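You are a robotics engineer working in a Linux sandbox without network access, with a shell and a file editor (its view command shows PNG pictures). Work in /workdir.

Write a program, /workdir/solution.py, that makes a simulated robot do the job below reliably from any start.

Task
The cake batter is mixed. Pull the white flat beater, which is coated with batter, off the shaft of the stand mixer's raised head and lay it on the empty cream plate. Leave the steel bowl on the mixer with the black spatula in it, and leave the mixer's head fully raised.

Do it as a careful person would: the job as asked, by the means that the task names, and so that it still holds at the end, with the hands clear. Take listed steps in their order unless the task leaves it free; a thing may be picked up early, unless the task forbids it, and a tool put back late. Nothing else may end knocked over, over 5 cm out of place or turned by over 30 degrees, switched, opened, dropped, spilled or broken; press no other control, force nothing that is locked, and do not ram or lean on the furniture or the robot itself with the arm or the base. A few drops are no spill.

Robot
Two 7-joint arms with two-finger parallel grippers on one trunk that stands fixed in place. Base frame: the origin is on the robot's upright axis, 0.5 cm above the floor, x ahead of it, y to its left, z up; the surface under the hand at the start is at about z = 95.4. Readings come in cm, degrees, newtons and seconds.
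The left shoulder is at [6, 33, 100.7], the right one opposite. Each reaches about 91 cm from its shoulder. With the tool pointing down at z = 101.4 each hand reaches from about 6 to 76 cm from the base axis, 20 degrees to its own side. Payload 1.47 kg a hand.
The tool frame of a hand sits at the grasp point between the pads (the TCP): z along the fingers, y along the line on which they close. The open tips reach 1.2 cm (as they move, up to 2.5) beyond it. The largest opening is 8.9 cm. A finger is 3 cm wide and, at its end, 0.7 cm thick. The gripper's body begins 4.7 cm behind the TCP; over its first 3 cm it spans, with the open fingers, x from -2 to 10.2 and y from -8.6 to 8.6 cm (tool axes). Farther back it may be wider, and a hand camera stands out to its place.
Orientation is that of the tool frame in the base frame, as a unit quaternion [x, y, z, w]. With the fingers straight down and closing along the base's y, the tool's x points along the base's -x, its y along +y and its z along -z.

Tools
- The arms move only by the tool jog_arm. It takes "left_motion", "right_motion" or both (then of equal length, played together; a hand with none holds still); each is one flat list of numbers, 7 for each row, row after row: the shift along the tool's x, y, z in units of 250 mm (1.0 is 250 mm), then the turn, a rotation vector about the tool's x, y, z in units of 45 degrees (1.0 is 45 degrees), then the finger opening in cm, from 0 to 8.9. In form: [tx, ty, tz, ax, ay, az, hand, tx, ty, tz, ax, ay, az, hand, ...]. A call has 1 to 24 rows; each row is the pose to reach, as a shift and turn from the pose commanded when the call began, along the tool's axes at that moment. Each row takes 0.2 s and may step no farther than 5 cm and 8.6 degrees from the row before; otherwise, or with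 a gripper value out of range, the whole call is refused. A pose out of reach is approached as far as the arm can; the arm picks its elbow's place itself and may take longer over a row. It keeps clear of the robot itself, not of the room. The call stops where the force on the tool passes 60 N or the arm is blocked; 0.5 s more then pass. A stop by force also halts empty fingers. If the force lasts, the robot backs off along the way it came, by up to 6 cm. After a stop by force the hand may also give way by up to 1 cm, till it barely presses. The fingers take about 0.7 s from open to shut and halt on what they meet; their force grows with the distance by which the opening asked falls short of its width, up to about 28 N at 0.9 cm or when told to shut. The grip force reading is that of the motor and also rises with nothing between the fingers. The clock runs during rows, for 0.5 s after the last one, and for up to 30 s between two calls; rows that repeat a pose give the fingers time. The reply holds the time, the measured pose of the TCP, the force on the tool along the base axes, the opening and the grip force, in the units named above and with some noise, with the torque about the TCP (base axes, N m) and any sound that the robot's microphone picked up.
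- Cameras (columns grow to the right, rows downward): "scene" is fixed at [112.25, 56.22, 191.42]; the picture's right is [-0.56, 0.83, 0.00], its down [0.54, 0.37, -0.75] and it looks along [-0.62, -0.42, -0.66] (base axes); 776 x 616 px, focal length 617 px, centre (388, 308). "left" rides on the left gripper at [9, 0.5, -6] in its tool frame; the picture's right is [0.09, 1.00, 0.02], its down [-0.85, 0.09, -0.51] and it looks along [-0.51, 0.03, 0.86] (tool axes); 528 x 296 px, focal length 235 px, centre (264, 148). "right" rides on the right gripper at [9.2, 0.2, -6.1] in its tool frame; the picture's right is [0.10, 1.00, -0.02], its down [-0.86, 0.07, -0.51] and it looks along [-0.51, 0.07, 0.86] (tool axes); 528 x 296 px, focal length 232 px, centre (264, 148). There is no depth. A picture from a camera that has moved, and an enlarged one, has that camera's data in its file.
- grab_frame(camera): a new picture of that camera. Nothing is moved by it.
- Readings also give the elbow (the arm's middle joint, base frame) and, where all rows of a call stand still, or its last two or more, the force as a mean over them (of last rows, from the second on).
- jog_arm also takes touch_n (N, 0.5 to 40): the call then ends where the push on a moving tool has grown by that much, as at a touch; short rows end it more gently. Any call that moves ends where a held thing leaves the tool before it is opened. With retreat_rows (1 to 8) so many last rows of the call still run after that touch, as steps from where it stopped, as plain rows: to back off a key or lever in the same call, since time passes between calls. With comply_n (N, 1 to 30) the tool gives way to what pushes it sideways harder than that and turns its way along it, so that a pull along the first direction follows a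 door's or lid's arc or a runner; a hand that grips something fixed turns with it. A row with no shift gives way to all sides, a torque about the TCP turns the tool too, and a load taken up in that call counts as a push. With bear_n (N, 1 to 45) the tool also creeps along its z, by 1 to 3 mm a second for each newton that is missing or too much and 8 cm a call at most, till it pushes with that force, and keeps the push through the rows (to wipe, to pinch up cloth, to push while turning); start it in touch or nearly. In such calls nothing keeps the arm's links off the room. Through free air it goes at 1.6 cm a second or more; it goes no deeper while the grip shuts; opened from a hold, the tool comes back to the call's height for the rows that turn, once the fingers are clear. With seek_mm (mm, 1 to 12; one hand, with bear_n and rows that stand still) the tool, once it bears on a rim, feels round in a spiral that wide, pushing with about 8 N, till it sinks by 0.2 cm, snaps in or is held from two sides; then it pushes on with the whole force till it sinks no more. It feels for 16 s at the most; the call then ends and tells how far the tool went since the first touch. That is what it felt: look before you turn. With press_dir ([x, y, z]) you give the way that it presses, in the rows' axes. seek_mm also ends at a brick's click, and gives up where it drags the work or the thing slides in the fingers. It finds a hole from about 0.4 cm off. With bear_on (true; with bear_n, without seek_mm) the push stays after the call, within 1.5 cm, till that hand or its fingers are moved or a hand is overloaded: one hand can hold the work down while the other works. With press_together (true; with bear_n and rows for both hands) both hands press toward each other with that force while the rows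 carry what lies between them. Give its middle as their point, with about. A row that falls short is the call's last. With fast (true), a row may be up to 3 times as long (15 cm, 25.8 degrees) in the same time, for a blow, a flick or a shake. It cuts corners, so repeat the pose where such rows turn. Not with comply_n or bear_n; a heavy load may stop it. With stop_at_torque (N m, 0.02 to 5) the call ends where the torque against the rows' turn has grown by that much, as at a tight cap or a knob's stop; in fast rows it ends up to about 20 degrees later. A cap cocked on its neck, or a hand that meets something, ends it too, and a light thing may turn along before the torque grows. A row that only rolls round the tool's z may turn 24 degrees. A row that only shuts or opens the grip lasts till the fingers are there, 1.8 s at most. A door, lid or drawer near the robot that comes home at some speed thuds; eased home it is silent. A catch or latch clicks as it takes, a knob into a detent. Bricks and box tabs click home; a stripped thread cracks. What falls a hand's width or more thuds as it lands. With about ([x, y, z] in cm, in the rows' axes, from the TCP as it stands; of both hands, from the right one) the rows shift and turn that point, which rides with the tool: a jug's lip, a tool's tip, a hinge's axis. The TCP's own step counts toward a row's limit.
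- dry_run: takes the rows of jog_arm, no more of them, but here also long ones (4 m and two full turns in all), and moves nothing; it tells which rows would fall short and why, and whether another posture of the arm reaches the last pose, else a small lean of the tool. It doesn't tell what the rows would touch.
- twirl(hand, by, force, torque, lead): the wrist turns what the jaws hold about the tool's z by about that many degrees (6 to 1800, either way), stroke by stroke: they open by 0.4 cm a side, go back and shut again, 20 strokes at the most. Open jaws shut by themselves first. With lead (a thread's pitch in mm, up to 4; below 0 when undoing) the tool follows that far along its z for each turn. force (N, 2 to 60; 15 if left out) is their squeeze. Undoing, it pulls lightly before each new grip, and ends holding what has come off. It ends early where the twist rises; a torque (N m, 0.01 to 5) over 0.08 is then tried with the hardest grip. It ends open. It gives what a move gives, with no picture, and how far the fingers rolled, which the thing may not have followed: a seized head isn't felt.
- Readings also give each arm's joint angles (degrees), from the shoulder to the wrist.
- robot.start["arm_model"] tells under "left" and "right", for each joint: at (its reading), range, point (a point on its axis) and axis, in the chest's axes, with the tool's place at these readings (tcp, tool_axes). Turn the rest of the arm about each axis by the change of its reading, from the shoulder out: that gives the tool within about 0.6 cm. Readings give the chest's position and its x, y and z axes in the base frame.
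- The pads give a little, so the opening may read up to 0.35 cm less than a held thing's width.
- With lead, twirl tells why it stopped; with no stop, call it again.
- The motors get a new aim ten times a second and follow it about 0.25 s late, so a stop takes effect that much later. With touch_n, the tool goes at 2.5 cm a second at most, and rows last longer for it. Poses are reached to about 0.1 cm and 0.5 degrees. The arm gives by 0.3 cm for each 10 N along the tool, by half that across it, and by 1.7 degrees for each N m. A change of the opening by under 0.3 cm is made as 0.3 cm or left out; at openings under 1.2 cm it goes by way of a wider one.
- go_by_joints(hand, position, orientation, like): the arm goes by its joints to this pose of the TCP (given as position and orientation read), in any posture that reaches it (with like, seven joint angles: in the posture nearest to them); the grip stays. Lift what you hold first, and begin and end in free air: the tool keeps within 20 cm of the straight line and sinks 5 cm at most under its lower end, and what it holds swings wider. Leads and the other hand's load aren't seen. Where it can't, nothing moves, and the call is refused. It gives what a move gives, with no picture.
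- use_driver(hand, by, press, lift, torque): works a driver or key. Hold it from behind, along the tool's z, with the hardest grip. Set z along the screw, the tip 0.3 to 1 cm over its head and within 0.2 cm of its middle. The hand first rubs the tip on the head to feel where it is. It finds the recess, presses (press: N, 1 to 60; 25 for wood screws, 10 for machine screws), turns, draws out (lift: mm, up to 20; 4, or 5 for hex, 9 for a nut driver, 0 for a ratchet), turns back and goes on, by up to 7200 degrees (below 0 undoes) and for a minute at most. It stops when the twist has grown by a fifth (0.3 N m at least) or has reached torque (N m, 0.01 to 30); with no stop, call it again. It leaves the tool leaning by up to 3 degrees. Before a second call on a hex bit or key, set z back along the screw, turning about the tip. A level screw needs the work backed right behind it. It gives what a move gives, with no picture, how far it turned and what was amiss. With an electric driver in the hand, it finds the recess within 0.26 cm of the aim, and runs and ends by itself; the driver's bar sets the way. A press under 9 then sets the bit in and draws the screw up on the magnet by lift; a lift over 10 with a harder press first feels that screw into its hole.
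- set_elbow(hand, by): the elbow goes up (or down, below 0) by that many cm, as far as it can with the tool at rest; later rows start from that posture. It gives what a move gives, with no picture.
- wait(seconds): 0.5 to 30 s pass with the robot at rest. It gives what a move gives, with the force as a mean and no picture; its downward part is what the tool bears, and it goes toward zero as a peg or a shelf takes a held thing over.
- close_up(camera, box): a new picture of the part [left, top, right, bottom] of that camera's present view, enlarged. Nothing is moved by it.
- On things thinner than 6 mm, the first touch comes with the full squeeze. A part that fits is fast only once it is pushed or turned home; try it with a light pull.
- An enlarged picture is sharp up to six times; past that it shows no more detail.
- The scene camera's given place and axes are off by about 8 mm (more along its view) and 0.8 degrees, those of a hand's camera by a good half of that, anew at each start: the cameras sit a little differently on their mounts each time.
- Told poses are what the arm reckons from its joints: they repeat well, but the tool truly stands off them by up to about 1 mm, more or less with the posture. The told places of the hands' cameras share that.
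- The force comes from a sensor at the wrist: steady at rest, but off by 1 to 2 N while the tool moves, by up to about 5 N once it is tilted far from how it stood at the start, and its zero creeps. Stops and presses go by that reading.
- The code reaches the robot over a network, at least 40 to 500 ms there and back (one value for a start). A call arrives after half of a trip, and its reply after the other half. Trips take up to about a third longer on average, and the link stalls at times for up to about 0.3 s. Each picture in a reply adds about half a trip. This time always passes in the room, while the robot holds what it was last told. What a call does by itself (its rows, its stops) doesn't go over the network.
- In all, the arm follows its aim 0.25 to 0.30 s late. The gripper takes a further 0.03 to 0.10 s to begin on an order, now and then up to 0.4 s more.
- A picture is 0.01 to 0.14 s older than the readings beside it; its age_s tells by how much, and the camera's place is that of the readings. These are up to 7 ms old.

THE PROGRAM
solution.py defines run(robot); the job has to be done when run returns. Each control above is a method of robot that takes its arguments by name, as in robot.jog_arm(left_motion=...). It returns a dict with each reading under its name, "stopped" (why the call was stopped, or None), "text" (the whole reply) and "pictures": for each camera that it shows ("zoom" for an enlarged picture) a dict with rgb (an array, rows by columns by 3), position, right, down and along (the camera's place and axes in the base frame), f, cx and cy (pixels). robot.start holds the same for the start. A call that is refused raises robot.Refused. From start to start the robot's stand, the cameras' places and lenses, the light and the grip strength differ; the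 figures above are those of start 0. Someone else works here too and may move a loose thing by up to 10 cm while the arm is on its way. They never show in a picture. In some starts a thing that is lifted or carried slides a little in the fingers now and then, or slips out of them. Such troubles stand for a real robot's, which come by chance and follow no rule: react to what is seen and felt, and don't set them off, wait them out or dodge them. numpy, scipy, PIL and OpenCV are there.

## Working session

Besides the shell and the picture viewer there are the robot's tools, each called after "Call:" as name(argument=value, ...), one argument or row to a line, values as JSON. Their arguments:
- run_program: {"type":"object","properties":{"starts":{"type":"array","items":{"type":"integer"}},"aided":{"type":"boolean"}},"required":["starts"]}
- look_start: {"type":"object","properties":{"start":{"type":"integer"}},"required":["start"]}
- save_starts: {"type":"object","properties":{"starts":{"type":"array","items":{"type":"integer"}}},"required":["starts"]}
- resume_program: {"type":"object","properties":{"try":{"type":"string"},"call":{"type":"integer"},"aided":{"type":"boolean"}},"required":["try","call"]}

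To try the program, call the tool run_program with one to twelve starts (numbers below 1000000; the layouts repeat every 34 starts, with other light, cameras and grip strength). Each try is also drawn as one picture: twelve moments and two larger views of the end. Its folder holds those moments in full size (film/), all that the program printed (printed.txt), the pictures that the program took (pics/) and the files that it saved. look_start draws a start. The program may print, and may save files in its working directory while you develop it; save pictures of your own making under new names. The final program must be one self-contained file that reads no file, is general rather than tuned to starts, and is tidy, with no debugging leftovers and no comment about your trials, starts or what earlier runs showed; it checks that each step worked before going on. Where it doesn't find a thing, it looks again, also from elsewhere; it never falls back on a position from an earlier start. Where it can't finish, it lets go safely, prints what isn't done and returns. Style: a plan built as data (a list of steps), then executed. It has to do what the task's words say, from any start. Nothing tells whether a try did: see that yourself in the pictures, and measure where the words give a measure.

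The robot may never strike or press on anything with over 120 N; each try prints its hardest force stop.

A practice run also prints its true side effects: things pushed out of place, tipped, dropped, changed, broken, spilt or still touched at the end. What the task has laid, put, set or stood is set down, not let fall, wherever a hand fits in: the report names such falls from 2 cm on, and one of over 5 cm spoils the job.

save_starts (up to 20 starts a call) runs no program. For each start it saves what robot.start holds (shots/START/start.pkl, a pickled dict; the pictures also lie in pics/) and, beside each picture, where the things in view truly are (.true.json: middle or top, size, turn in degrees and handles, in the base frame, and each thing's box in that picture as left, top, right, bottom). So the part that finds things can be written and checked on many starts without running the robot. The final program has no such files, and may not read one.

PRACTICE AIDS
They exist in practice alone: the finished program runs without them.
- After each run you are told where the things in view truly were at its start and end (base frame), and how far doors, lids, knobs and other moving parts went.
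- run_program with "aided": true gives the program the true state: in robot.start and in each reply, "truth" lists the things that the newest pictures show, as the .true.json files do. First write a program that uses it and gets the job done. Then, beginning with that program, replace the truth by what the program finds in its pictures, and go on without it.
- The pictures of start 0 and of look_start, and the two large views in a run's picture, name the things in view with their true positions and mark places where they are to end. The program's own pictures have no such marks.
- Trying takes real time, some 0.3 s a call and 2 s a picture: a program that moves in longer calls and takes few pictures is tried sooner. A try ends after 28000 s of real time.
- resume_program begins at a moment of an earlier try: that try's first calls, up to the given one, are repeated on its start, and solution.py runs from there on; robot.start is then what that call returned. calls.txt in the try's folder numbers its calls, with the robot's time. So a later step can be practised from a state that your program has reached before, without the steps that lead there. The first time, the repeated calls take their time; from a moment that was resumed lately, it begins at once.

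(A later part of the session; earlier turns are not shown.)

```bash
cd /workdir && sed -n 1,420p solution.py
```

```text
"""Pull the flat beater off the stand mixer and lay it on the plate.

Things are found by fitting line drawings of them to the edges in the pictures. The mixer's head would sink under the
pull, so one hand steadies it while the other pulls; a hand that has to work alone braces its fingers against the
mixer's hub as it pulls. Lengths are in cm, angles in degrees, forces in N.
"""

from collections import namedtuple
from contextlib import suppress
from enum import Enum
from functools import cache
from itertools import product

import cv2
import numpy as np
from scipy import ndimage
from scipy.sparse.csgraph import dijkstra
from scipy.spatial.transform import Rotation

FULL_OPENING = 8.9
APPROACH_OPENING = 4.2
GRIP_AHEAD = 1.0  # from the TCP to the middle of the pads
GRIP_BELOW_MOUTH = 1.6
PULL_LENGTH = 3.0
STEADY_FORCE = 18
STEADIED_PULL = 45
LONE_PULL = 7.5  # what the raised head bears by itself
LEVER_PITCH = -13
SIDE_FORCE = {"left": 0, "right": 3.8}  # across the head while pulling: the arm then springs straight off the shaft
ARM_STIFFNESS = 28
HOVER = 9
MARGINS = (3, 2.5, 2, 2, 1.5, 1)  # round a travelling arm, in the order in which they are tried
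HANGING = 105  # how far its own weight can pivot the beater in the fingers
MOST_UPTURN = 0.25  # sine of the angle by which a carried beater may point upward
SIZE_RANGE = (0.78, 1.2)  # of the things against their drawings
ATTEMPTS = 8

LINK_RADII = (6.5, 7, 6, 6, 6.5, 6.5, 6, 5.5, 5, 4.5, 5, 5.5, 5.5, 5.5)
JOINT_WEIGHTS = np.array([0.6, 1.0, 0.5, 0.7, 0.3, 0.5, 0.25])
STRAIGHT_ELBOW = 35
TONE_MIX = np.float32([[0.33, 0.8, 0.8], [0.33, 0.8, -0.8], [0.33, -1.6, 0]])
RANDOM = np.random.default_rng(0)


# ---------------------------------------------------------------- geometry

X, Y, Z = np.eye(3)


def unit(v):
    v = np.asarray(v, float)
    return v / np.maximum(np.linalg.norm(v, axis=-1, keepdims=True), 1e-9)


def length(v):
    return np.linalg.norm(v, axis=-1)


def turn(axis, degrees):
    return Rotation.from_rotvec(np.multiply.outer(np.radians(degrees), axis)).as_matrix()


def pose(axes=np.eye(3), place=(0, 0, 0)):
    """A 4 x 4 rigid transform, or a stack of them."""
    axes = np.asarray(axes, float)
    frame = np.zeros(axes.shape[:-2] + (4, 4))
    frame[..., :3, :3], frame[..., :3, 3], frame[..., 3, 3] = axes, place, 1
    return frame


def pivot(point, rotation):
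    return pose(rotation, point - rotation @ point)


def tool_axes(z, toward_camera):
    y = unit(np.cross(z, toward_camera))
    return np.c_[np.cross(y, z), y, z]


def shifted(frame, by):
    return pose(frame[..., :3, :3], frame[..., :3, 3] + by)


def backed(frame, by):
    """The tool's pose drawn back along its fingers."""
    return shifted(frame, -by * frame[..., :3, 2])


def apply(frame, points):
    points = np.asarray(points, float)
    if points.ndim == 1:
        return frame[..., :3, :3] @ points + frame[..., :3, 3]
    return points @ np.swapaxes(frame[..., :3, :3], -1, -2) + frame[..., None, :3, 3]


def span(a, b, count):
    return np.linspace(np.asarray(a, float), np.asarray(b, float), count)


# ---------------------------------------------------------------- drawings of the things, in cm

def resampled(corners, spacing):
    """Evenly spaced points along a line through the corners, and its direction at each."""
    corners = np.array(corners, float)
    run = np.r_[0, np.cumsum(length(np.diff(corners, axis=0)))]
    marks = np.linspace(0, run[-1], max(2, round(run[-1] / spacing)) + 1)
    ends, middles = (np.transpose([np.interp(at, run, c) for c in corners.T])
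                     for at in (marks, (marks[1:] + marks[:-1]) / 2))
    return middles, unit(np.diff(ends, axis=0))


def edge(corners, spacing, radius=0.0, away_from=(0, 0, 0)):
    """Outline rows (point, direction, outward, radius) for a sharp edge, or for one side of a round bar."""
    points, directions = resampled(corners, spacing)
    return np.float32(np.c_[points, directions, points - away_from, np.full(len(points), radius)])


def bar(corners, spacing, radius):
    """Outline rows for both sides of a round bar."""
    return np.vstack([edge(corners, spacing, side * radius, (31, 17, 23)) for side in (-1, 1)])


def hoop(centre, radius, first, second, start=0, end=360):
    angles = np.radians(np.linspace(start, end, 61))[:, None]
    return centre + radius * (np.cos(angles) * first + np.sin(angles) * second)


def moved(frame, outline):
    rows = outline[:, :9].reshape(-1, 3, 3) @ frame[:3, :3].T
    rows[:, 0] += frame[:3, 3]
    return np.float32(np.c_[rows.reshape(-1, 9), outline[:, 9]])


def blade(*corners):
    return [(0, up, side) for side, up in corners]


BLADE_RIM = blade((-6.9, -5.6), (-7.05, -7), (-6.75, -8.75), (-6, -10.45), (-4.85, -12.15),
                  (-3.15, -13.6), (-1.6, -14.35), (0, -14.55), (1.6, -14.3), (3.15, -13.55),
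                  (4.75, -12.2), (5.9, -10.45), (6.7, -8.55), (7, -7), (6.85, -5.9))
SHOULDERS = blade((6.65, -5.4), (6, -4.7), (4.95, -4.3), (1.05, -3.8), (-1.05, -3.8), (-4.95, -4.3), (-6, -4.75))
PLATE_RADIUS = 10.4
RAISED_HEAD = pose(turn(X, 33))
SEATED_BEATER = RAISED_HEAD @ pose(turn(Y, -26))
FINGER = np.array([(-1.45, 4.45, -1.2), (-1.45, 4.45, 1.2), (1.45, 4.45, 1.2), (1.45, 5.15, 1.25), (1.45, 5.35, -1.8)])

FINGERS_OUTLINE = np.vstack([edge(FINGER[k:k + 2] * (1, side, 1), spacing)
                             for side in (-1, 1) for k, spacing in enumerate((0.3, 0.25, 0.12, 0.3))])


def beater_outline(spacing):
    return np.vstack([
        edge(BLADE_RIM, spacing, 0.53, (0, -8, 0)), edge(BLADE_RIM[-3:], spacing, -0.53, (0, -8, 0)),
        bar(SHOULDERS[:4], spacing, 0.35), bar(SHOULDERS[4:], spacing, 0.35),
        bar(blade((0, 0), (0, -2.75)), spacing * 0.7, 1), bar(blade((0, -4.35), (0, -5.8)), spacing, 0.42),
        bar(blade((1.5, -8.55), (4.2, -10.25)), spacing, 0.6), edge(blade((-0.95, 0.15), (0.95, 0.15)), spacing * 0.7),
        edge(blade((-4.45, -7.75), (-2.1, -8.15), (-0.75, -7.7)), spacing)])


def mixer_outline(spacing):
    return np.vstack([moved(SEATED_BEATER, beater_outline(spacing)),
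                      edge(hoop((0, -7.7, -12.2), 11, X, Y), 1.6 * spacing)])


def plate_outline(spacing):
    return edge(hoop((0, 0, 0), PLATE_RADIUS, X, Y), spacing)


# ---------------------------------------------------------------- seeing

class View:
    """A picture with its camera. Slack is how far (cm) what it shows may lie off by the camera's own error."""

    def __init__(self, picture, slack, correction=np.eye(4)):
        self.rgb, self.slack = picture["rgb"], slack
        self.f, self.centre = picture["f"], np.array([picture["cx"], picture["cy"]])
        axes = np.c_[picture["right"], picture["down"], picture["along"]]
        self.frame = correction @ pose(axes, picture["position"])
        self.fields = {}

    def project(self, points):
        local = apply(np.linalg.inv(self.frame), points)
        return self.centre + self.f * local[..., :2] / np.maximum(local[..., 2:], 1)

    def edges(self, blur):
        """Each pixel's edge direction as a vector at twice its angle, about 1 long on a clear edge."""
        level = int(round(2 * np.log2(max(blur, 0.7))))
        if level not in self.fields:
            blur = 2 ** (level / 2)
            fine = max(0.8, 0.35 * blur)
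            tones = np.log(self.rgb.astype(np.float32) + 25) @ TONE_MIX
            tones = cv2.GaussianBlur(tones, (0, 0), fine)
            dx, dy = (cv2.Sobel(tones, -1, *order) / 8 for order in ((1, 0), (0, 1)))
            tensor = np.stack([(dx * dx - dy * dy).sum(2), (2 * dx * dy).sum(2), (dx * dx + dy * dy).sum(2)], 2)
            near = cv2.GaussianBlur(tensor, (0, 0), blur)
            wide = cv2.GaussianBlur(tensor[..., 2], (0, 0), 2 * blur + 1)
            floor = 0.02 ** 2 / (fine * blur)
            self.fields[level] = near[..., :2] / np.sqrt((near[..., 2] + floor) * (2 * wide + floor))[..., None]
        return self.fields[level]

    def sample(self, field, local):
        """A field's values where points of the camera's frame appear."""
        depth = np.where(local[..., 2:] > 1, local[..., 2:], 1e-3)
        where = np.clip(self.centre - 0.5 + self.f * local[..., :2] / depth, -9, 9999).astype(np.float32)
        return cv2.remap(field, where, None, cv2.INTER_LINEAR)

    def match(self, outline, frames, scales, tolerance):
        """How well the outline lies on the picture's edges, in each of the frames: about 1 at best, 0 by chance."""
        local = (np.linalg.inv(self.frame) @ frames).astype(np.float32)
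        field = self.edges(tolerance * self.f / max(np.median(length(local[:, :3, 3])), 5))
        axes = local[:, :3, :3].transpose(0, 2, 1)
        scales = np.reshape(scales, (-1, 1, 1)).astype(np.float32)
        points = scales * (outline[:, :3] @ axes) + local[:, None, :3, 3]
        normals = np.cross(points, outline[:, 3:6] @ axes)
        normals /= length(normals)[..., None] + 1e-6
        side = np.sign(np.sum(normals * (outline[:, 6:9] @ axes), -1, keepdims=True))
        found = self.sample(field, points + side * scales * outline[:, 9:] * normals)
        a, b = normals[..., 0], normals[..., 1]
        return np.mean((found[..., 0] * (a * a - b * b) + found[..., 1] * 2 * a * b) / (a * a + b * b + 1e-6), 1)

    def trace(self, body):
        """An outline, in the base frame, of the clear edges that the picture shows on a body."""
        rows, columns = np.nonzero(length(self.edges(1)) > 0.8)
        rays = unit(np.c_[np.c_[columns, rows] + 0.5 - self.centre, np.full(len(rows), self.f)]) @ self.frame[:3, :3].T
        points = np.tile(self.frame[:3, 3], (len(rays), 1))
        for _ in range(20):
            points += np.minimum(body(points), 50)[:, None] * rays
        angles = np.arctan2(*self.edges(1)[rows, columns, ::-1].T) / 2
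        directions = np.c_[-np.sin(angles), np.cos(angles)] @ self.frame[:3, :2].T
        return np.float32(np.c_[points, directions, rays, np.zeros(len(rays))])[body(points) < 0.1]


def climb(score, guess, spread, tolerances):
    """The parameters near a guess that score best, by sampling ever closer round the best samples."""
    mean, shape = np.array(guess, float), np.diag(np.square(spread))
    for tolerance in tolerances:
        for _ in range(8):
            samples = RANDOM.multivariate_normal(mean, shape, 30 * len(mean), method="eigh")
            best = samples[np.argsort(-score(samples, tolerance))[:len(samples) // 6]]
            shape = 0.35 * shape + 0.65 * (best - mean).T @ (best - mean) / len(best)
            mean = best.mean(0)
        shape *= 3
    return mean


def fit(outline, views, frame, scale, spread, tolerances, about=None):
    """Fit an outline to the views; gives its frame, its scale and its match in each view.

    Spread is the doubt about the guess: shifts along and turns about some axes (its own if none), and scale.
    """
    free, about = np.flatnonzero(spread), frame if about is None else about
    within = np.linalg.inv(about) @ frame

    def placed(samples):
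        change = np.zeros((len(samples), 7))
        change[:, free] = samples[:, :len(free)]
        motion = pose(Rotation.from_rotvec(change[:, 3:6], degrees=True).as_matrix(), change[:, :3])
        return about @ motion @ within, np.clip(scale + change[:, 6], *SIZE_RANGE)

    def matches(samples, tolerance):
        frames, scales = placed(samples)
        errors = samples[:, len(free):].reshape(len(samples), -1, 2)
        return np.array([
            view.match(outline, shifted(frames, view.slack * errors[:, k] @ view.frame[:3, :2].T), scales, tolerance)
            for k, view in enumerate(views)])

    def score(samples, tolerance):
        return matches(samples, tolerance).sum(0) - 0.015 * np.sum(samples[:, len(free):] ** 2, 1)

    spread = np.r_[np.take(spread, free), np.full(2 * len(views), 0.7)]
    best = climb(score, np.zeros(len(spread)), spread, tolerances)[None]
    frames, scales = placed(best)
    return frames[0], scales[0], matches(best, tolerances[-1])[:, 0]


def best_fit(outline, views, guesses, spread, tolerances, about=None):
    fits = [fit(outline, views, frame, scale, spread, tolerances, about) for frame, scale in guesses]
    return max(fits, key=lambda found: found[2].sum())


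def search(outline, views, low, high, variants, count=4, step=1.5):
    """The likeliest frames and scales of an outline in a region, out of some (axes, scale) variants."""
    grid = np.stack(np.meshgrid(*(np.arange(a, b + step, step) for a, b in zip(low, high)), indexing="ij"), -1)
    parts = np.array_split(grid.reshape(-1, 3), grid.size // 6000 + 1)
    totals = np.zeros((len(variants),) + grid.shape[:3])
    for total, (axes, scale) in zip(totals, variants):
        for view in views:
            found = [view.match(outline, pose(np.tile(axes, (len(part), 1, 1)), part), scale, 0.4 * step)
                     for part in parts]
            total += ndimage.maximum_filter(np.concatenate(found).reshape(total.shape),
                                            1 + 2 * round(view.slack / step))
    best = totals.max(0)
    peaks = np.argwhere(best == ndimage.maximum_filter(best, 5))
    peaks = [tuple(peak) for peak in peaks[np.argsort(-best[tuple(peaks.T)])[:count]]]
    chosen = [variants[np.argmax(totals[(slice(None),) + peak])] for peak in peaks]
    return [(pose(axes, grid[peak]), scale) for peak, (axes, scale) in zip(peaks, chosen)]


# ---------------------------------------------------------------- arms

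def gripper_balls(opening):
    """Balls (x, y, z, radius) that cover a gripper and its camera, in the tool frame."""
    half, ahead = opening / 2, 1.3 * (1 - (opening / FULL_OPENING) ** 2)
    balls = [(0, 0, -27, 5.2), (0, 0, -22, 4.8), (0, 0, -17, 4.2), (0, 0, -13, 4.2), (-4.7, 0, -10.3, 2.3),
             (5, 0, -10.5, 1.2), (7.5, 0, -9, 1.2), (9.8, 0, -7.2, 2.1)]
    for side in (-1, 1):
        balls += [(0, 4 * side, -16, 1.8), (0, 2 * side, -10, 3.4), (0, 2.6 * side, -7, 2.6),
                  (0, side * (0.75 * half + 3.6), ahead - 6.4, 1.7), (0, side * (half + 1.3), ahead - 3.2, 1.5)]
        balls += [(x, side * (half + 0.4), ahead + z, 0.7) for x in (-0.8, 0.8) for z in (0.5, -1.2)]
    return np.array(balls, float)


class Arm:
    """Kinematics of one arm, for many postures at once."""

    def __init__(self, start, hand):
        model = start["arm_model"][hand]
        chest = pose(np.transpose(start["chest axes"]), start["chest position"])
        self.zero = np.array(model["at"])
        self.low, self.high = np.transpose(model["range"]) + [[4], [-4]]
        self.points = apply(chest, model["point"])
        self.axes = unit(model["axis"] @ chest[:3, :3].T)
        self.tool = chest @ pose(Rotation.from_matrix(np.transpose(model["tool_axes"])).as_matrix(), model["tcp"])

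    def forward(self, joints):
        """Tool poses, and a point on each joint's axis and its direction."""
        frame, points, axes = pose(np.tile(np.eye(3), (len(joints), 1, 1))), [], []
        for point, axis, angle in zip(self.points, self.axes, (joints - self.zero).T):
            points.append(apply(frame, point))
            axes.append(frame[:, :3, :3] @ axis)
            rotation = turn(axis, angle)
            frame = frame @ pose(rotation, point - rotation @ point)
        return frame @ self.tool, np.stack(points, 1), np.stack(axes, 1)

    def solve(self, targets, seeds, rounds=50):
        """Postures near the seeds for the target poses, and which of them get there."""
        joints = np.array(seeds, float)
        targets = np.broadcast_to(targets, (len(joints), 4, 4))
        todo = np.arange(len(joints))
        for _ in range(rounds):
            if not len(todo):
                break
            tool, points, axes = self.forward(joints[todo])
            twist = Rotation.from_matrix(targets[todo, :3, :3] @ tool[:, :3, :3].transpose(0, 2, 1)).as_rotvec()
            miss = np.c_[targets[todo, :3, 3] - tool[:, :3, 3], 20 * twist]
            size = length(miss)
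            miss *= np.minimum(1, 10 / np.maximum(size, 1e-9))[:, None]
            slope = np.concatenate([np.cross(axes, tool[:, None, :3, 3] - points), 20 * axes], 2)
            for _ in range(2):
                step = (slope @ np.linalg.solve(slope.transpose(0, 2, 1) @ slope + np.eye(6), miss[..., None]))[..., 0]
                slope[((joints[todo] <= self.low) & (step < 0)) | ((joints[todo] >= self.high) & (step > 0))] = 0
            step *= np.minimum(1, 0.4 / np.maximum(np.abs(step).max(1), 1e-9))[:, None]
            joints[todo] = np.clip(joints[todo] + np.degrees(step), self.low, self.high)
            todo = todo[size > 0.03]
        return joints, ~np.isin(np.arange(len(joints)), todo)

    def random_postures(self, count):
        return (RANDOM.uniform(self.low, self.high, (count, 7)) * [0.6, 0.7, 0.6, 0.8, 1, 0.8, 1]
                + [0, 0, 0, 20, 0, 0, 0])

    def balls(self, joints, carried):
        """Centres and radii of balls that cover the arm and what its tool frame carries."""
        tool, points, axes = self.forward(joints)
        shoulder, upper, elbow, wrist = (points[:, i] for i in (1, 2, 3, 5))
        forearm = axes[:, 4] * np.sign(np.sum(axes[:, 4] * (wrist - elbow), 1))[:, None]
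        centres = [shoulder + k * (upper - shoulder) for k in (0, 0.3, 0.6, 0.85)] + [elbow]
        centres += [shoulder + 6 * axes[:, 1], elbow - 6 * axes[:, 3], wrist - 29 * forearm - 4 * axes[:, 3]]
        centres += [wrist - k * forearm for k in (28, 21, 14, 7, 0)] + [wrist + 5 * axes[:, 5]]
        centres = np.concatenate([np.stack(centres, 1), apply(tool, carried[:, :3])], 1)
        return centres, np.r_[LINK_RADII, carried[:, 3]]


# ---------------------------------------------------------------- free space

def box(frame, low, high, rounding=0.0):
    """Signed distance to a box with rounded edges."""
    inverse, middle, half = np.linalg.inv(frame), np.add(low, high) / 2, np.subtract(high, low) / 2

    def distance(points):
        out = np.abs(apply(inverse, points) - middle) - (half - rounding)
        return length(np.maximum(out, 0)) + np.minimum(out.max(-1), 0) - rounding
    return distance


def rod(a, b, radius):
    """Signed distance to a rod with round ends."""
    a, along = np.asarray(a, float), np.subtract(b, a)
    return lambda p: length(p - a - np.clip((p - a) @ along / (along @ along), 0, 1)[..., None] * along) - radius


def drum(a, b, radius):
    """Signed distance to a cylinder with flat ends."""
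    middle, axis, half = np.add(a, b) / 2, unit(np.subtract(b, a)), length(np.subtract(b, a)) / 2

    def distance(points):
        along = (points - middle) @ axis
        out = np.stack([length(points - middle - along[..., None] * axis) - radius, np.abs(along) - half], -1)
        return length(np.maximum(out, 0)) + np.minimum(out.max(-1), 0)
    return distance


def cluster(centres, radii):
    """Signed distance to a set of balls."""
    def distance(points):
        squares = np.sum(points ** 2, -1)[..., None] - 2 * points @ centres.T + np.sum(centres ** 2, -1)
        return (np.sqrt(np.maximum(squares, 0)) - radii).min(-1)
    return distance


def gap(obstacles, centres, radii):
    return np.min([(distance(centres) - radii).min(-1) for distance in obstacles], 0)


TRUNK = [rod((-9, 0, 74), (-9, 0, 150), 4.5), rod((-8, -5, 153), (-8, 5, 153), 9),
         box(pose(), (-16, -45, 60), (16, 45, 78))]


class Space:
    """The postures that one arm can take among some obstacles, and ways between them.
```

```bash
cd /workdir && sed -n 420,900p solution.py
```

```text
    Load is the direction (tool axes) in which a held thing stands out; it could topple if that pointed up.
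    """

    def __init__(self, arm, carried, obstacles, load=(0, 0, 0)):
        self.arm, self.carried, self.obstacles, self.load = arm, carried, obstacles + TRUNK, load

    def upturn(self, joints):
        rise = self.arm.forward(joints.reshape(-1, 7))[0][:, 2, :3] @ self.load
        return np.maximum(rise, 0).reshape(joints.shape[:-1])

    def clearance(self, joints):
        centres, radii = self.arm.balls(np.atleast_2d(joints), self.carried)
        hand = len(LINK_RADII)
        foot = rod(centres[0, 0], centres[0, 0] - 27 * Z, 7)(centres[:, hand - 2:]) - radii[hand - 2:]
        own = length(centres[:, hand:, None] - centres[:, None, :8]) - radii[hand:, None] - radii[:8]
        return np.min([gap(self.obstacles, centres, radii), foot.min(1), own.min((1, 2))], 0)

    def is_open(self, a, b, margin):
        """Whether the straight way keeps the load down and keeps the margin, which may shrink toward a tight end."""
        count = int(np.abs(b - a).sum() / 3) + 3
        upturn = self.upturn(span(a, b, 10))
        if upturn.max() > max(upturn[0], upturn[-1], MOST_UPTURN):
            return False
        room = self.clearance(span(a, b, count))
        ramp = 0.15 * np.arange(count)
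        return np.all(room > np.minimum(margin, np.minimum(room[0] + ramp, room[-1] + ramp[::-1]) - 0.3))

    def choose(self, routes, costs, near, margin, tries=24):
        """The best of several routes of tool poses: its index and its postures, or None.

        A route begins with its hardest pose, and the arm must get from each pose to the next without turning over.
        """
        routes = np.asarray(routes)
        index = np.repeat(np.arange(len(routes)), tries)
        seeds = self.arm.random_postures(len(index))
        seeds[::tries] = near
        chain, room = seeds[:, None], np.full(len(index), 8.0)
        for k in range(routes.shape[1]):
            joints, good = self.arm.solve(routes[index, k], chain[:, -1])
            good &= (joints[:, 3] > STRAIGHT_ELBOW) & ((np.abs(joints - chain[:, -1]).max(1) < 60) | (k == 0))
            if good.any():
                room[good] = np.minimum(room[good], self.clearance(joints[good]))
                good &= room > margin
            if not good.any():
                return None
            index, room, chain = index[good], room[good], np.concatenate([chain, joints[:, None]], 1)[good]
        elbow_height = self.arm.forward(chain[:, 1])[1][:, 3, 2]
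        total = np.broadcast_to(costs, len(routes))[index] + self.strain(chain[:, 1:], near).max(1) - 4 * elbow_height
        total += 600 * self.upturn(span(near, chain[:, -1], 8)).max(0)
        best = np.argmin(total + 150 / (room - margin + 0.5))
        return index[best], chain[best, 1:]

    def strain(self, joints, near):
        """How awkward postures are: far from a given one, stretched, or close to the joints' limits."""
        to_limit = np.minimum(joints - self.arm.low, self.arm.high - joints)
        cramp = np.maximum(25 - to_limit, 0).sum(-1) + np.maximum(STRAIGHT_ELBOW + 25 - joints[..., 3], 0)
        return 0.5 * np.abs(joints - near) @ JOINT_WEIGHTS + 3 * cramp

    def way(self, start, goal, margin):
        """Postures that lead from start to goal by straight joint moves, or None."""
        way = [start, goal]
        if not self.is_open(start, goal, margin):
            for scatter in (45, 25, 12):
                way = way and self.shortest_near(way, scatter, margin)
        return way

    def shortest_near(self, way, scatter, margin):
        """The shortest free way between the ends of a given one, on a map of random postures round it."""
        along = resampled(way, 2)[0]
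        vias = RANDOM.choice(along, 900) + RANDOM.normal(size=(900, 7)) * RANDOM.uniform(4, scatter, (900, 1))
        vias = np.clip(vias, self.arm.low, self.arm.high)
        vias = vias[(self.clearance(vias) > margin) & (self.upturn(vias) < MOST_UPTURN)]
        nodes = np.vstack([way[0], *way[:0:-1], vias[:3 * scatter]])
        places = self.arm.forward(nodes)[0][:, :3, 3]
        costs = length(places[:, None] - places) + 0.3 * np.abs(nodes[:, None] - nodes) @ JOINT_WEIGHTS + 5
        if np.any(self.load):
            costs[self.upturn(span(nodes[:, None], nodes, 5)[1:-1]).max(0) > MOST_UPTURN] = np.inf
        is_open = cache(lambda a, b: self.is_open(nodes[a], nodes[b], margin))
        for _ in range(500):
            onward = dijkstra(costs, indices=1, return_predecessors=True)[1]
            if onward[0] < 0:
                break
            route = [0]
            while route[-1] != 1:
                route.append(onward[route[-1]])
            blocked = [leg for leg in zip(route, route[1:]) if not is_open(*leg)]
            if not blocked:
                return list(nodes[route])
            for a, b in blocked:
                costs[a, b] = costs[b, a] = np.inf
        return way if len(way) > 2 else None

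    def hops(self, a, b, longest):
        """A straight joint move, cut into pieces in which the tool goes nearly straight too."""
        track = self.arm.forward(span(a, b, 13))[0][:, :3, 3]
        sinks = min(track[0, 2], track[-1, 2]) - track[:, 2].min()
        if np.abs(b - a).max() < 30 and sinks < 2 and length(np.diff(track, axis=0)).sum() < longest:
            return [b]
        return self.hops(a, (a + b) / 2, longest) + self.hops((a + b) / 2, b, longest)


# ---------------------------------------------------------------- the things

class Thing:
    """Something that was found: its frame, and its size against the drawings above."""

    def __init__(self, frame, scale):
        self.frame, self.scale, self.place = frame, scale, frame[..., :3, 3]

    def at(self, *point):
        return apply(self.frame, self.scale * np.array(point, float))

    def moved(self, motion):
        return type(self)(motion @ self.frame, self.scale)


class Beater(Thing):
    """Origin at the sleeve's mouth, x across the blade's plane, y up the shaft."""

    def middle(self):
        return self.at(0, -7.4, 0)

    def balls(self):
        rim = resampled(BLADE_RIM + SHOULDERS, 1.2)[0]
        inside = [(0, a, b) for a in (-7, -9, -11, -12.5) for b in (-3, -1, 1, 3)]
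        centres = np.vstack([rim, inside, span((0, -0.8, 0), (0, -5, 0), 5)])
        radii = np.r_[np.full(len(centres) - 5, 0.6), np.ones(5)]
        return np.c_[apply(self.frame, self.scale * centres), self.scale * radii]

    def grasp(self, roll, pitch):
        """A tool pose on the sleeve, camera over the blade: rolled round it from square on, pitched to its mouth."""
        z = turn(Y, roll) @ turn(Z, pitch) @ X
        return self.frame @ pose(tool_axes(z, -Y), -GRIP_BELOW_MOUTH * self.scale * Y - GRIP_AHEAD * z)

    def swing(self):
        """How far the beater has pivoted in a tool's frame: 0 is toward the camera, 90 along the fingers."""
        return 90 + np.degrees(np.arctan2(self.frame[0, 1], -self.frame[2, 1]))

    def sweep(self):
        """Balls that cover the room the beater would take in a tool's frame if it pivoted till it hangs."""
        return np.vstack([self.swung(share * (HANGING - self.swing())).balls()[::2] for share in (0.35, 0.7, 1)])

    def swung(self, angle):
        """The beater in a tool's frame, after its sleeve has pivoted between the pads, away from the camera."""
        return self.moved(pivot(self.at(0, -1.2, 0), turn(Y, -angle)))

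    def arcs(self, tools, angle):
        """Ways to some tool poses on which the held beater pivots back by an angle while its lowest point stays put."""
        steps = [self.swung(-part).balls()[:, :3] for part in np.linspace(angle, 0, 7)]
        way = [tools]
        for after, before in zip(steps, steps[1:]):
            lowest = np.argmin(tools[:, 2, :3] @ (after + before).T, 1)
            way.insert(0, shifted(way[0], np.einsum("nij,nj->ni", tools[:, :3, :3], (after - before)[lowest])))
        return np.stack(way, 1)


def holds():
    """Frames that the beater can take in a tool's frame with its sleeve between the pads, in the order of its swing."""
    swing, roll, along, across = np.transpose(
        list(product(range(-30, 190, 4), range(-50, 51, 10), (0.2, 1.2, 2.2), (-0.5, 0.3, 1.1))))
    axes = turn(Y, -swing) @ np.c_[Z, -X, -Y]
    return pose(axes @ turn(Y, roll), GRIP_AHEAD * Z + along[:, None] * axes[..., 1] + across[:, None] * axes[..., 0])


def blade_evidence(views, frames, scale, tolerance):
    """How well the views together show the beater in each of the frames. Seen edge on, it would match any line."""
    total = 0
    for view in views:
        facing = np.sum(frames[:, :3, 0] * unit(view.frame[:3, 3] - Beater(frames, scale).middle()), 1)
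        total += np.minimum(3 * np.abs(facing), 1) * view.match(beater_outline(1), frames, scale, tolerance)
    return total


class Head(Thing):
    """Origin at the mouth of the seated beater's sleeve, y up the shaft, z toward the nose."""

    def sinking(self, angles):
        """The head's motion as it sinks on its hinge."""
        return pivot(self.at(0, 1, -15.4), turn(self.frame[:3, 0], angles))

    def body(self):
        s = self.scale
        return [box(self.frame, s * np.array((-5.9, 4.6, -23)), s * np.array((5.9, 15.4, 7.7)), 2.5),
                drum(self.at(0, 1.6, 1.55), self.at(0, 5, 1.55), 3.7 * s),
                drum(self.at(0, 2.6, 1.55), self.at(0, 5, 1.55), 4.9 * s),
                rod(self.at(0, -1.2, 0), self.at(0, 2, 0), 0.6)]

    def press(self, swing, tilt):
        """A tool pose with the edge of the shut fingertips on the nose."""
        axes = tool_axes(turn(Z, swing) @ turn(Y, tilt) @ X, Z)
        return self.frame @ pose(axes, self.scale * np.array((0, 11.3, 7.6)) + axes @ (1.5, 0, -2.5))


class Mixer(Thing):
    """Origin at the mouth of the seated beater's sleeve, y level toward the column, z up."""

    def __init__(self, frame, scale):
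        super().__init__(frame, scale)
        self.head = Head(frame @ RAISED_HEAD, scale)
        self.seated = Beater(frame @ SEATED_BEATER, scale)
        self.across, self.up_shaft, self.to_nose = self.head.frame[:3, :3].T

    def block(self, low, high):
        return box(self.frame, self.scale * np.array(low), self.scale * np.array(high))

    def stand(self):
        """Column, foot, bowl and spatula."""
        return [self.block((-5.5, 3.5, -34), (5.5, 18, -8.5)), self.block((-10.7, -17, -34), (10.7, 21, -30)),
                drum(self.at(0, -7.7, -34), self.at(0, -7.7, -12), 11.2 * self.scale),
                rod(self.at(-2.9, -14, -16.6), self.at(-5.8, -21.8, -4.8), 1.3)]

    def surroundings(self):
        """Room left for whatever else stands on the counter: behind the mixer, beyond it and past the board."""
        return [self.block((-18, 26, -34), (90, 90, 12)), self.block((20, -8, -34), (90, 90, -16)),
                self.block((-32, -160, -34), (90, -76, -12))]

    def worktop(self, height):
        return self.block((-32, -200, -130), (120, 200, -33.9 + height))


class Plate(Thing):
    """Origin at the middle of the rim."""

    def gap(self, frame, balls):
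        """How high some balls in a frame are over the dish, or over the utensils that may lie round it."""
        centres = apply(frame, balls[:, :3]) - self.frame[:3, 3]
        surface = np.interp(length(centres[..., :2]) / self.scale, (5.5, 10.4, 12, 14), (-1.5, 0, 0, 4.5))
        return np.min(centres[..., 2] - self.scale * surface - balls[:, 3], -1)


# ---------------------------------------------------------------- the robot

class Trouble(Exception):
    """A step did not work."""


class Refusal(Trouble):
    """A move was not made, because the robot or the planner saw no way to make it."""


class Link:
    """Makes the robot's calls and keeps its latest readings."""

    def __init__(self, robot):
        self.robot, self.readings = robot, dict(robot.start)

    def call(self, control, **arguments):
        try:
            reply = getattr(self.robot, control)(**arguments)
        except self.robot.Refused as refusal:
            raise Refusal(f"{control} was refused: {refusal}") from None
        self.readings.update(reply)
        return reply


class Camera:
    def __init__(self, link, name, slack):
        self.link, self.name, self.slack, self.fix = link, name, slack, np.eye(4)

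    def view(self, picture):
        return View(picture, self.slack, self.fix)

    def picture(self):
        return self.link.call("grab_frame", camera=self.name)["pictures"][self.name]

    def look(self, at=None, radius=0):
        """A new view: the whole picture, or a close-up of a ball round a point if that is in sight."""
        whole = self.view(self.picture())
        if at is None:
            return whole
        size, middle = np.array(whole.rgb.shape[1::-1]), whole.project(at)
        half = np.abs(whole.project(at + radius * np.vstack([np.eye(3), -np.eye(3)])) - middle).max() * size / size[1]
        if np.any(middle < 0) or np.any(middle > size) or half[1] > 0.4 * size[1]:
            return whole
        middle = np.clip(middle, half, size - half)
        reply = self.link.call("close_up", camera=self.name, box=[int(v) for v in (*(middle - half), *(middle + half))])
        return self.view(reply["pictures"]["zoom"])


class SceneCamera(Camera):
    def __init__(self, link):
        super().__init__(link, "scene", 1.5)

    def align(self, outline, thing):
        """Correct the camera's told place by the outline of a thing whose place the hand cameras have found."""
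        view = View(self.picture(), 0)
        seen, _, match = best_fit(outline, [view], [(thing.frame, thing.scale)] * 4, (1.5, 1.5, 1.5, 0, 0, 0.8, 0),
                                  (1.5, 0.6, 0.25), pose(view.frame[:3, :3], thing.place))
        if match[0] > 0.45:
            self.fix, self.slack = thing.frame @ np.linalg.inv(seen), 0.5


class Hand(Camera):
    """An arm with its gripper and camera. In a tight place it keeps the poses that lead out again."""

    def __init__(self, link, name):
        super().__init__(link, name, 0.6)
        self.arm, self.opening, self.held, self.way_out = Arm(link.readings, name), FULL_OPENING, None, []
        self.mount = View(link.robot.start["pictures"][name], 0, np.linalg.inv(self.pose))
        self.finger_views = [self.mount]

    def reading(self, what):
        return np.array(self.link.readings[f"{self.name}_{what}"], float)

    @property
    def pose(self):
        return pose(Rotation.from_quat(self.reading("orientation")).as_matrix(), self.reading("position"))

    @property
    def joints(self):
        return self.reading("joint angles")

    def carried(self):
        """Balls for the gripper, a held beater and its sweep. The sweep needs no margin round it."""
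        load = [self.held.balls(), self.held.sweep() - (0, 0, 0, MARGINS[0])] if self.held else []
        return np.vstack([gripper_balls(self.reading("gripper_width"))] + load)

    def load(self):
        return unit(self.held.middle() - GRIP_AHEAD * Z)

    def shape(self, postures=None):
        """The arm as an obstacle, as it stands or in some postures."""
        centres, radii = self.arm.balls(self.joints[None] if postures is None else postures, self.carried())
        return cluster(centres.reshape(-1, 3), np.tile(radii, len(centres)))

    def view(self, picture):
        return View(picture, self.slack, self.pose @ self.fix @ np.linalg.inv(self.pose))

    def calibrate(self):
        """Find where the camera truly sits from where it sees the open fingers."""
        self.finger_views = self.finger_views[-3:] + [View(self.picture(), 0, np.linalg.inv(self.pose))]
        guesses = [(pose(place=k * self.mount.frame[:3, 2]), 1) for k in (-1.5, -0.7, 0, 0.7, 1.5)]
        seen, _, match = best_fit(FINGERS_OUTLINE, self.finger_views, guesses, (0.3, 0.3, 0.3, 0, 0, 0, 0),
                                  (0.2, 0.1, 0.05))
        if match.max() > 0.3:
            self.fix, self.slack = np.linalg.inv(seen), 0.2

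    def vantages(self, eyes, target):
        """Tool poses that put the camera at one of the eyes, facing the target, either way up."""
        poses = []
        for eye in eyes:
            along = unit(np.subtract(target, eye))
            right = unit(np.cross(along, Z))
            rolled = np.c_[right, np.cross(along, right), along] @ turn(Z, (-30, 0, 30, 150, 180, 210))
            poses += list(pose(rolled, eye) @ np.linalg.inv(self.mount.frame))
        return np.array(poses)

    def is_empty(self):
        return self.reading("gripper_width") < 0.3

    def act(self, control, **arguments):
        reply = self.link.call(control, **arguments)
        if self.held and self.is_empty():
            self.held = None
            raise Trouble("the beater slipped out of the fingers")
        return reply

    def rows(self, shifts, turns=(0, 0, 0), **options):
        """One jog; shifts and turns are in the tool's axes."""
        shifts = np.array(shifts, float)
        table = np.c_[shifts / 25, np.broadcast_to(turns, shifts.shape) / 45, np.full(len(shifts), self.opening)]
        return self.act("jog_arm", **{f"{self.name}_motion": table.ravel().tolist()}, **options)

    def glide(self, target, step=2.0, **options):
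        """Go straight to a pose; tells whether something stopped the hand."""
        for _ in range(6):
            change = np.linalg.inv(self.pose) @ target
            twist = Rotation.from_matrix(change[:3, :3]).as_rotvec(degrees=True)
            count = int(max(length(change[:3, 3]) / step, length(twist) / min(7, 5 * step))) + 1
            shares = np.arange(1, min(count, 24) + 1)[:, None] / count
            if self.rows(shares * change[:3, 3], shares * twist, **options)["stopped"]:
                return True
            if count <= 24:
                break
        return False

    def reach(self, target, step=2.0, **options):
        if self.glide(target, step, **options) or length(self.pose[:3, 3] - target[:3, 3]) > 1:
            raise Trouble(f"the {self.name} hand did not get where it was sent")

    def nudge(self, by, tilt=0):
        """Shift the commanded pose a little (base axes) and tilt it about the pads, then rest; gives the force."""
        shares = np.array((0.5, 1, 1, 1, 1))[:, None]
        self.rows(shares * (by @ self.pose[:3, :3]), shares * tilt * Y, about=[0, 0, 1])
        return self.reading("contact_force")

    def settle(self):
        """Rest a moment; gives the force on the tool."""
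        self.act("wait", seconds=0.5)
        return self.reading("contact_force")

    def set_fingers(self, opening):
        if opening != self.opening:
            self.opening = opening
            self.rows(np.zeros((3, 3)))

    def withdraw(self):
        while self.way_out:
            self.glide(self.way_out.pop(0), 1.2)

    def travel(self, space, goal):
        """Go to a posture along a free way, in short hops so that the arm keeps to that way."""
        for margin in MARGINS:
            way = space.way(self.joints, goal, margin)
            if way and all(self.hop(hop) for leg in zip(way, way[1:])
                           for hop in space.hops(*leg, 18 if self.held else 40)):
                return
        raise Refusal(f"the {self.name} arm found no free way")

    def hop(self, joints):
        """Go to a nearby posture; tells whether the arm took that one, and not another with the same tool pose."""
        tool = self.arm.forward(joints[None])[0][0]
        try:
            stopped = self.act("go_by_joints", hand=self.name, position=tool[:3, 3].tolist(), like=joints.tolist(),
                               orientation=Rotation.from_matrix(tool[:3, :3]).as_quat().tolist())["stopped"]
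        except Refusal:
            stopped = self.glide(tool)
        if stopped:
            raise Trouble(f"the {self.name} arm met something")
        return np.abs(self.joints - joints).max() < 20


# ---------------------------------------------------------------- the job

class Stage(Enum):
    """Where the beater is."""

    ON_SHAFT = "still on the shaft"
    UNDER_HEAD = "held under the mixer's head"
    HELD = "in the hand"
    LOOSE = "out of the hand, but was not seen on the plate"
    ASTRAY = "not well on the plate"
    ON_PLATE = "on the plate"


class Job:
    """What is known of the room, and the steps of the job."""

    def __init__(self, robot):
        self.link = Link(robot)
        self.scene, self.left, self.right = SceneCamera(self.link), Hand(self.link, "left"), Hand(self.link, "right")
        self.taker, self.stage = self.right, Stage.ON_SHAFT
        self.mixer = self.head = self.plate = self.beater = None
        self.grip = self.grip_postures = self.grasp = self.rest = self.laying = None

    # ---- moving about

    def other(self, hand):
        return self.left if hand is self.right else self.right

    def room(self, clutter=7):
        """The obstacles that stand still, with things up to some height lying anywhere on the counter."""
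        if self.mixer is None:
            return [box(pose(), (25, -200, 0), (200, 200, 108)), box(pose(), (42, -200, 0), (200, 200, 152))]
        return self.head.body() + self.mixer.stand() + self.mixer.surroundings() + [self.mixer.worktop(clutter)]

    def space(self, hand, load=(0, 0, 0)):
        obstacles = self.room() + [self.other(hand).shape()]
        if self.beater and not self.taker.held:
            balls = self.beater.balls()
            obstacles.append(cluster(balls[:, :3], balls[:, 3]))
        return Space(hand.arm, hand.carried(), obstacles, load)

    def travel(self, hand, goal):
        hand.withdraw()
        if hand.held:
            with suppress(Refusal):
                return hand.travel(self.space(hand, hand.load()), goal)
        hand.travel(self.space(hand), goal)

    def face(self, hand, target, eyes):
        """Bring a hand's camera to one of the eyes, the first ones being the better, if there is a way."""
        hand.set_fingers(FULL_OPENING)
        poses = hand.vantages(eyes, target)
        costs = np.repeat(15 * np.arange(len(eyes)), len(poses) // len(eyes))
        choice = self.space(hand).choose(poses[:, None], costs, hand.joints, 2.5)
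        if choice:
            with suppress(Refusal):
                self.travel(hand, choice[1][0])
        hand.settle()
```

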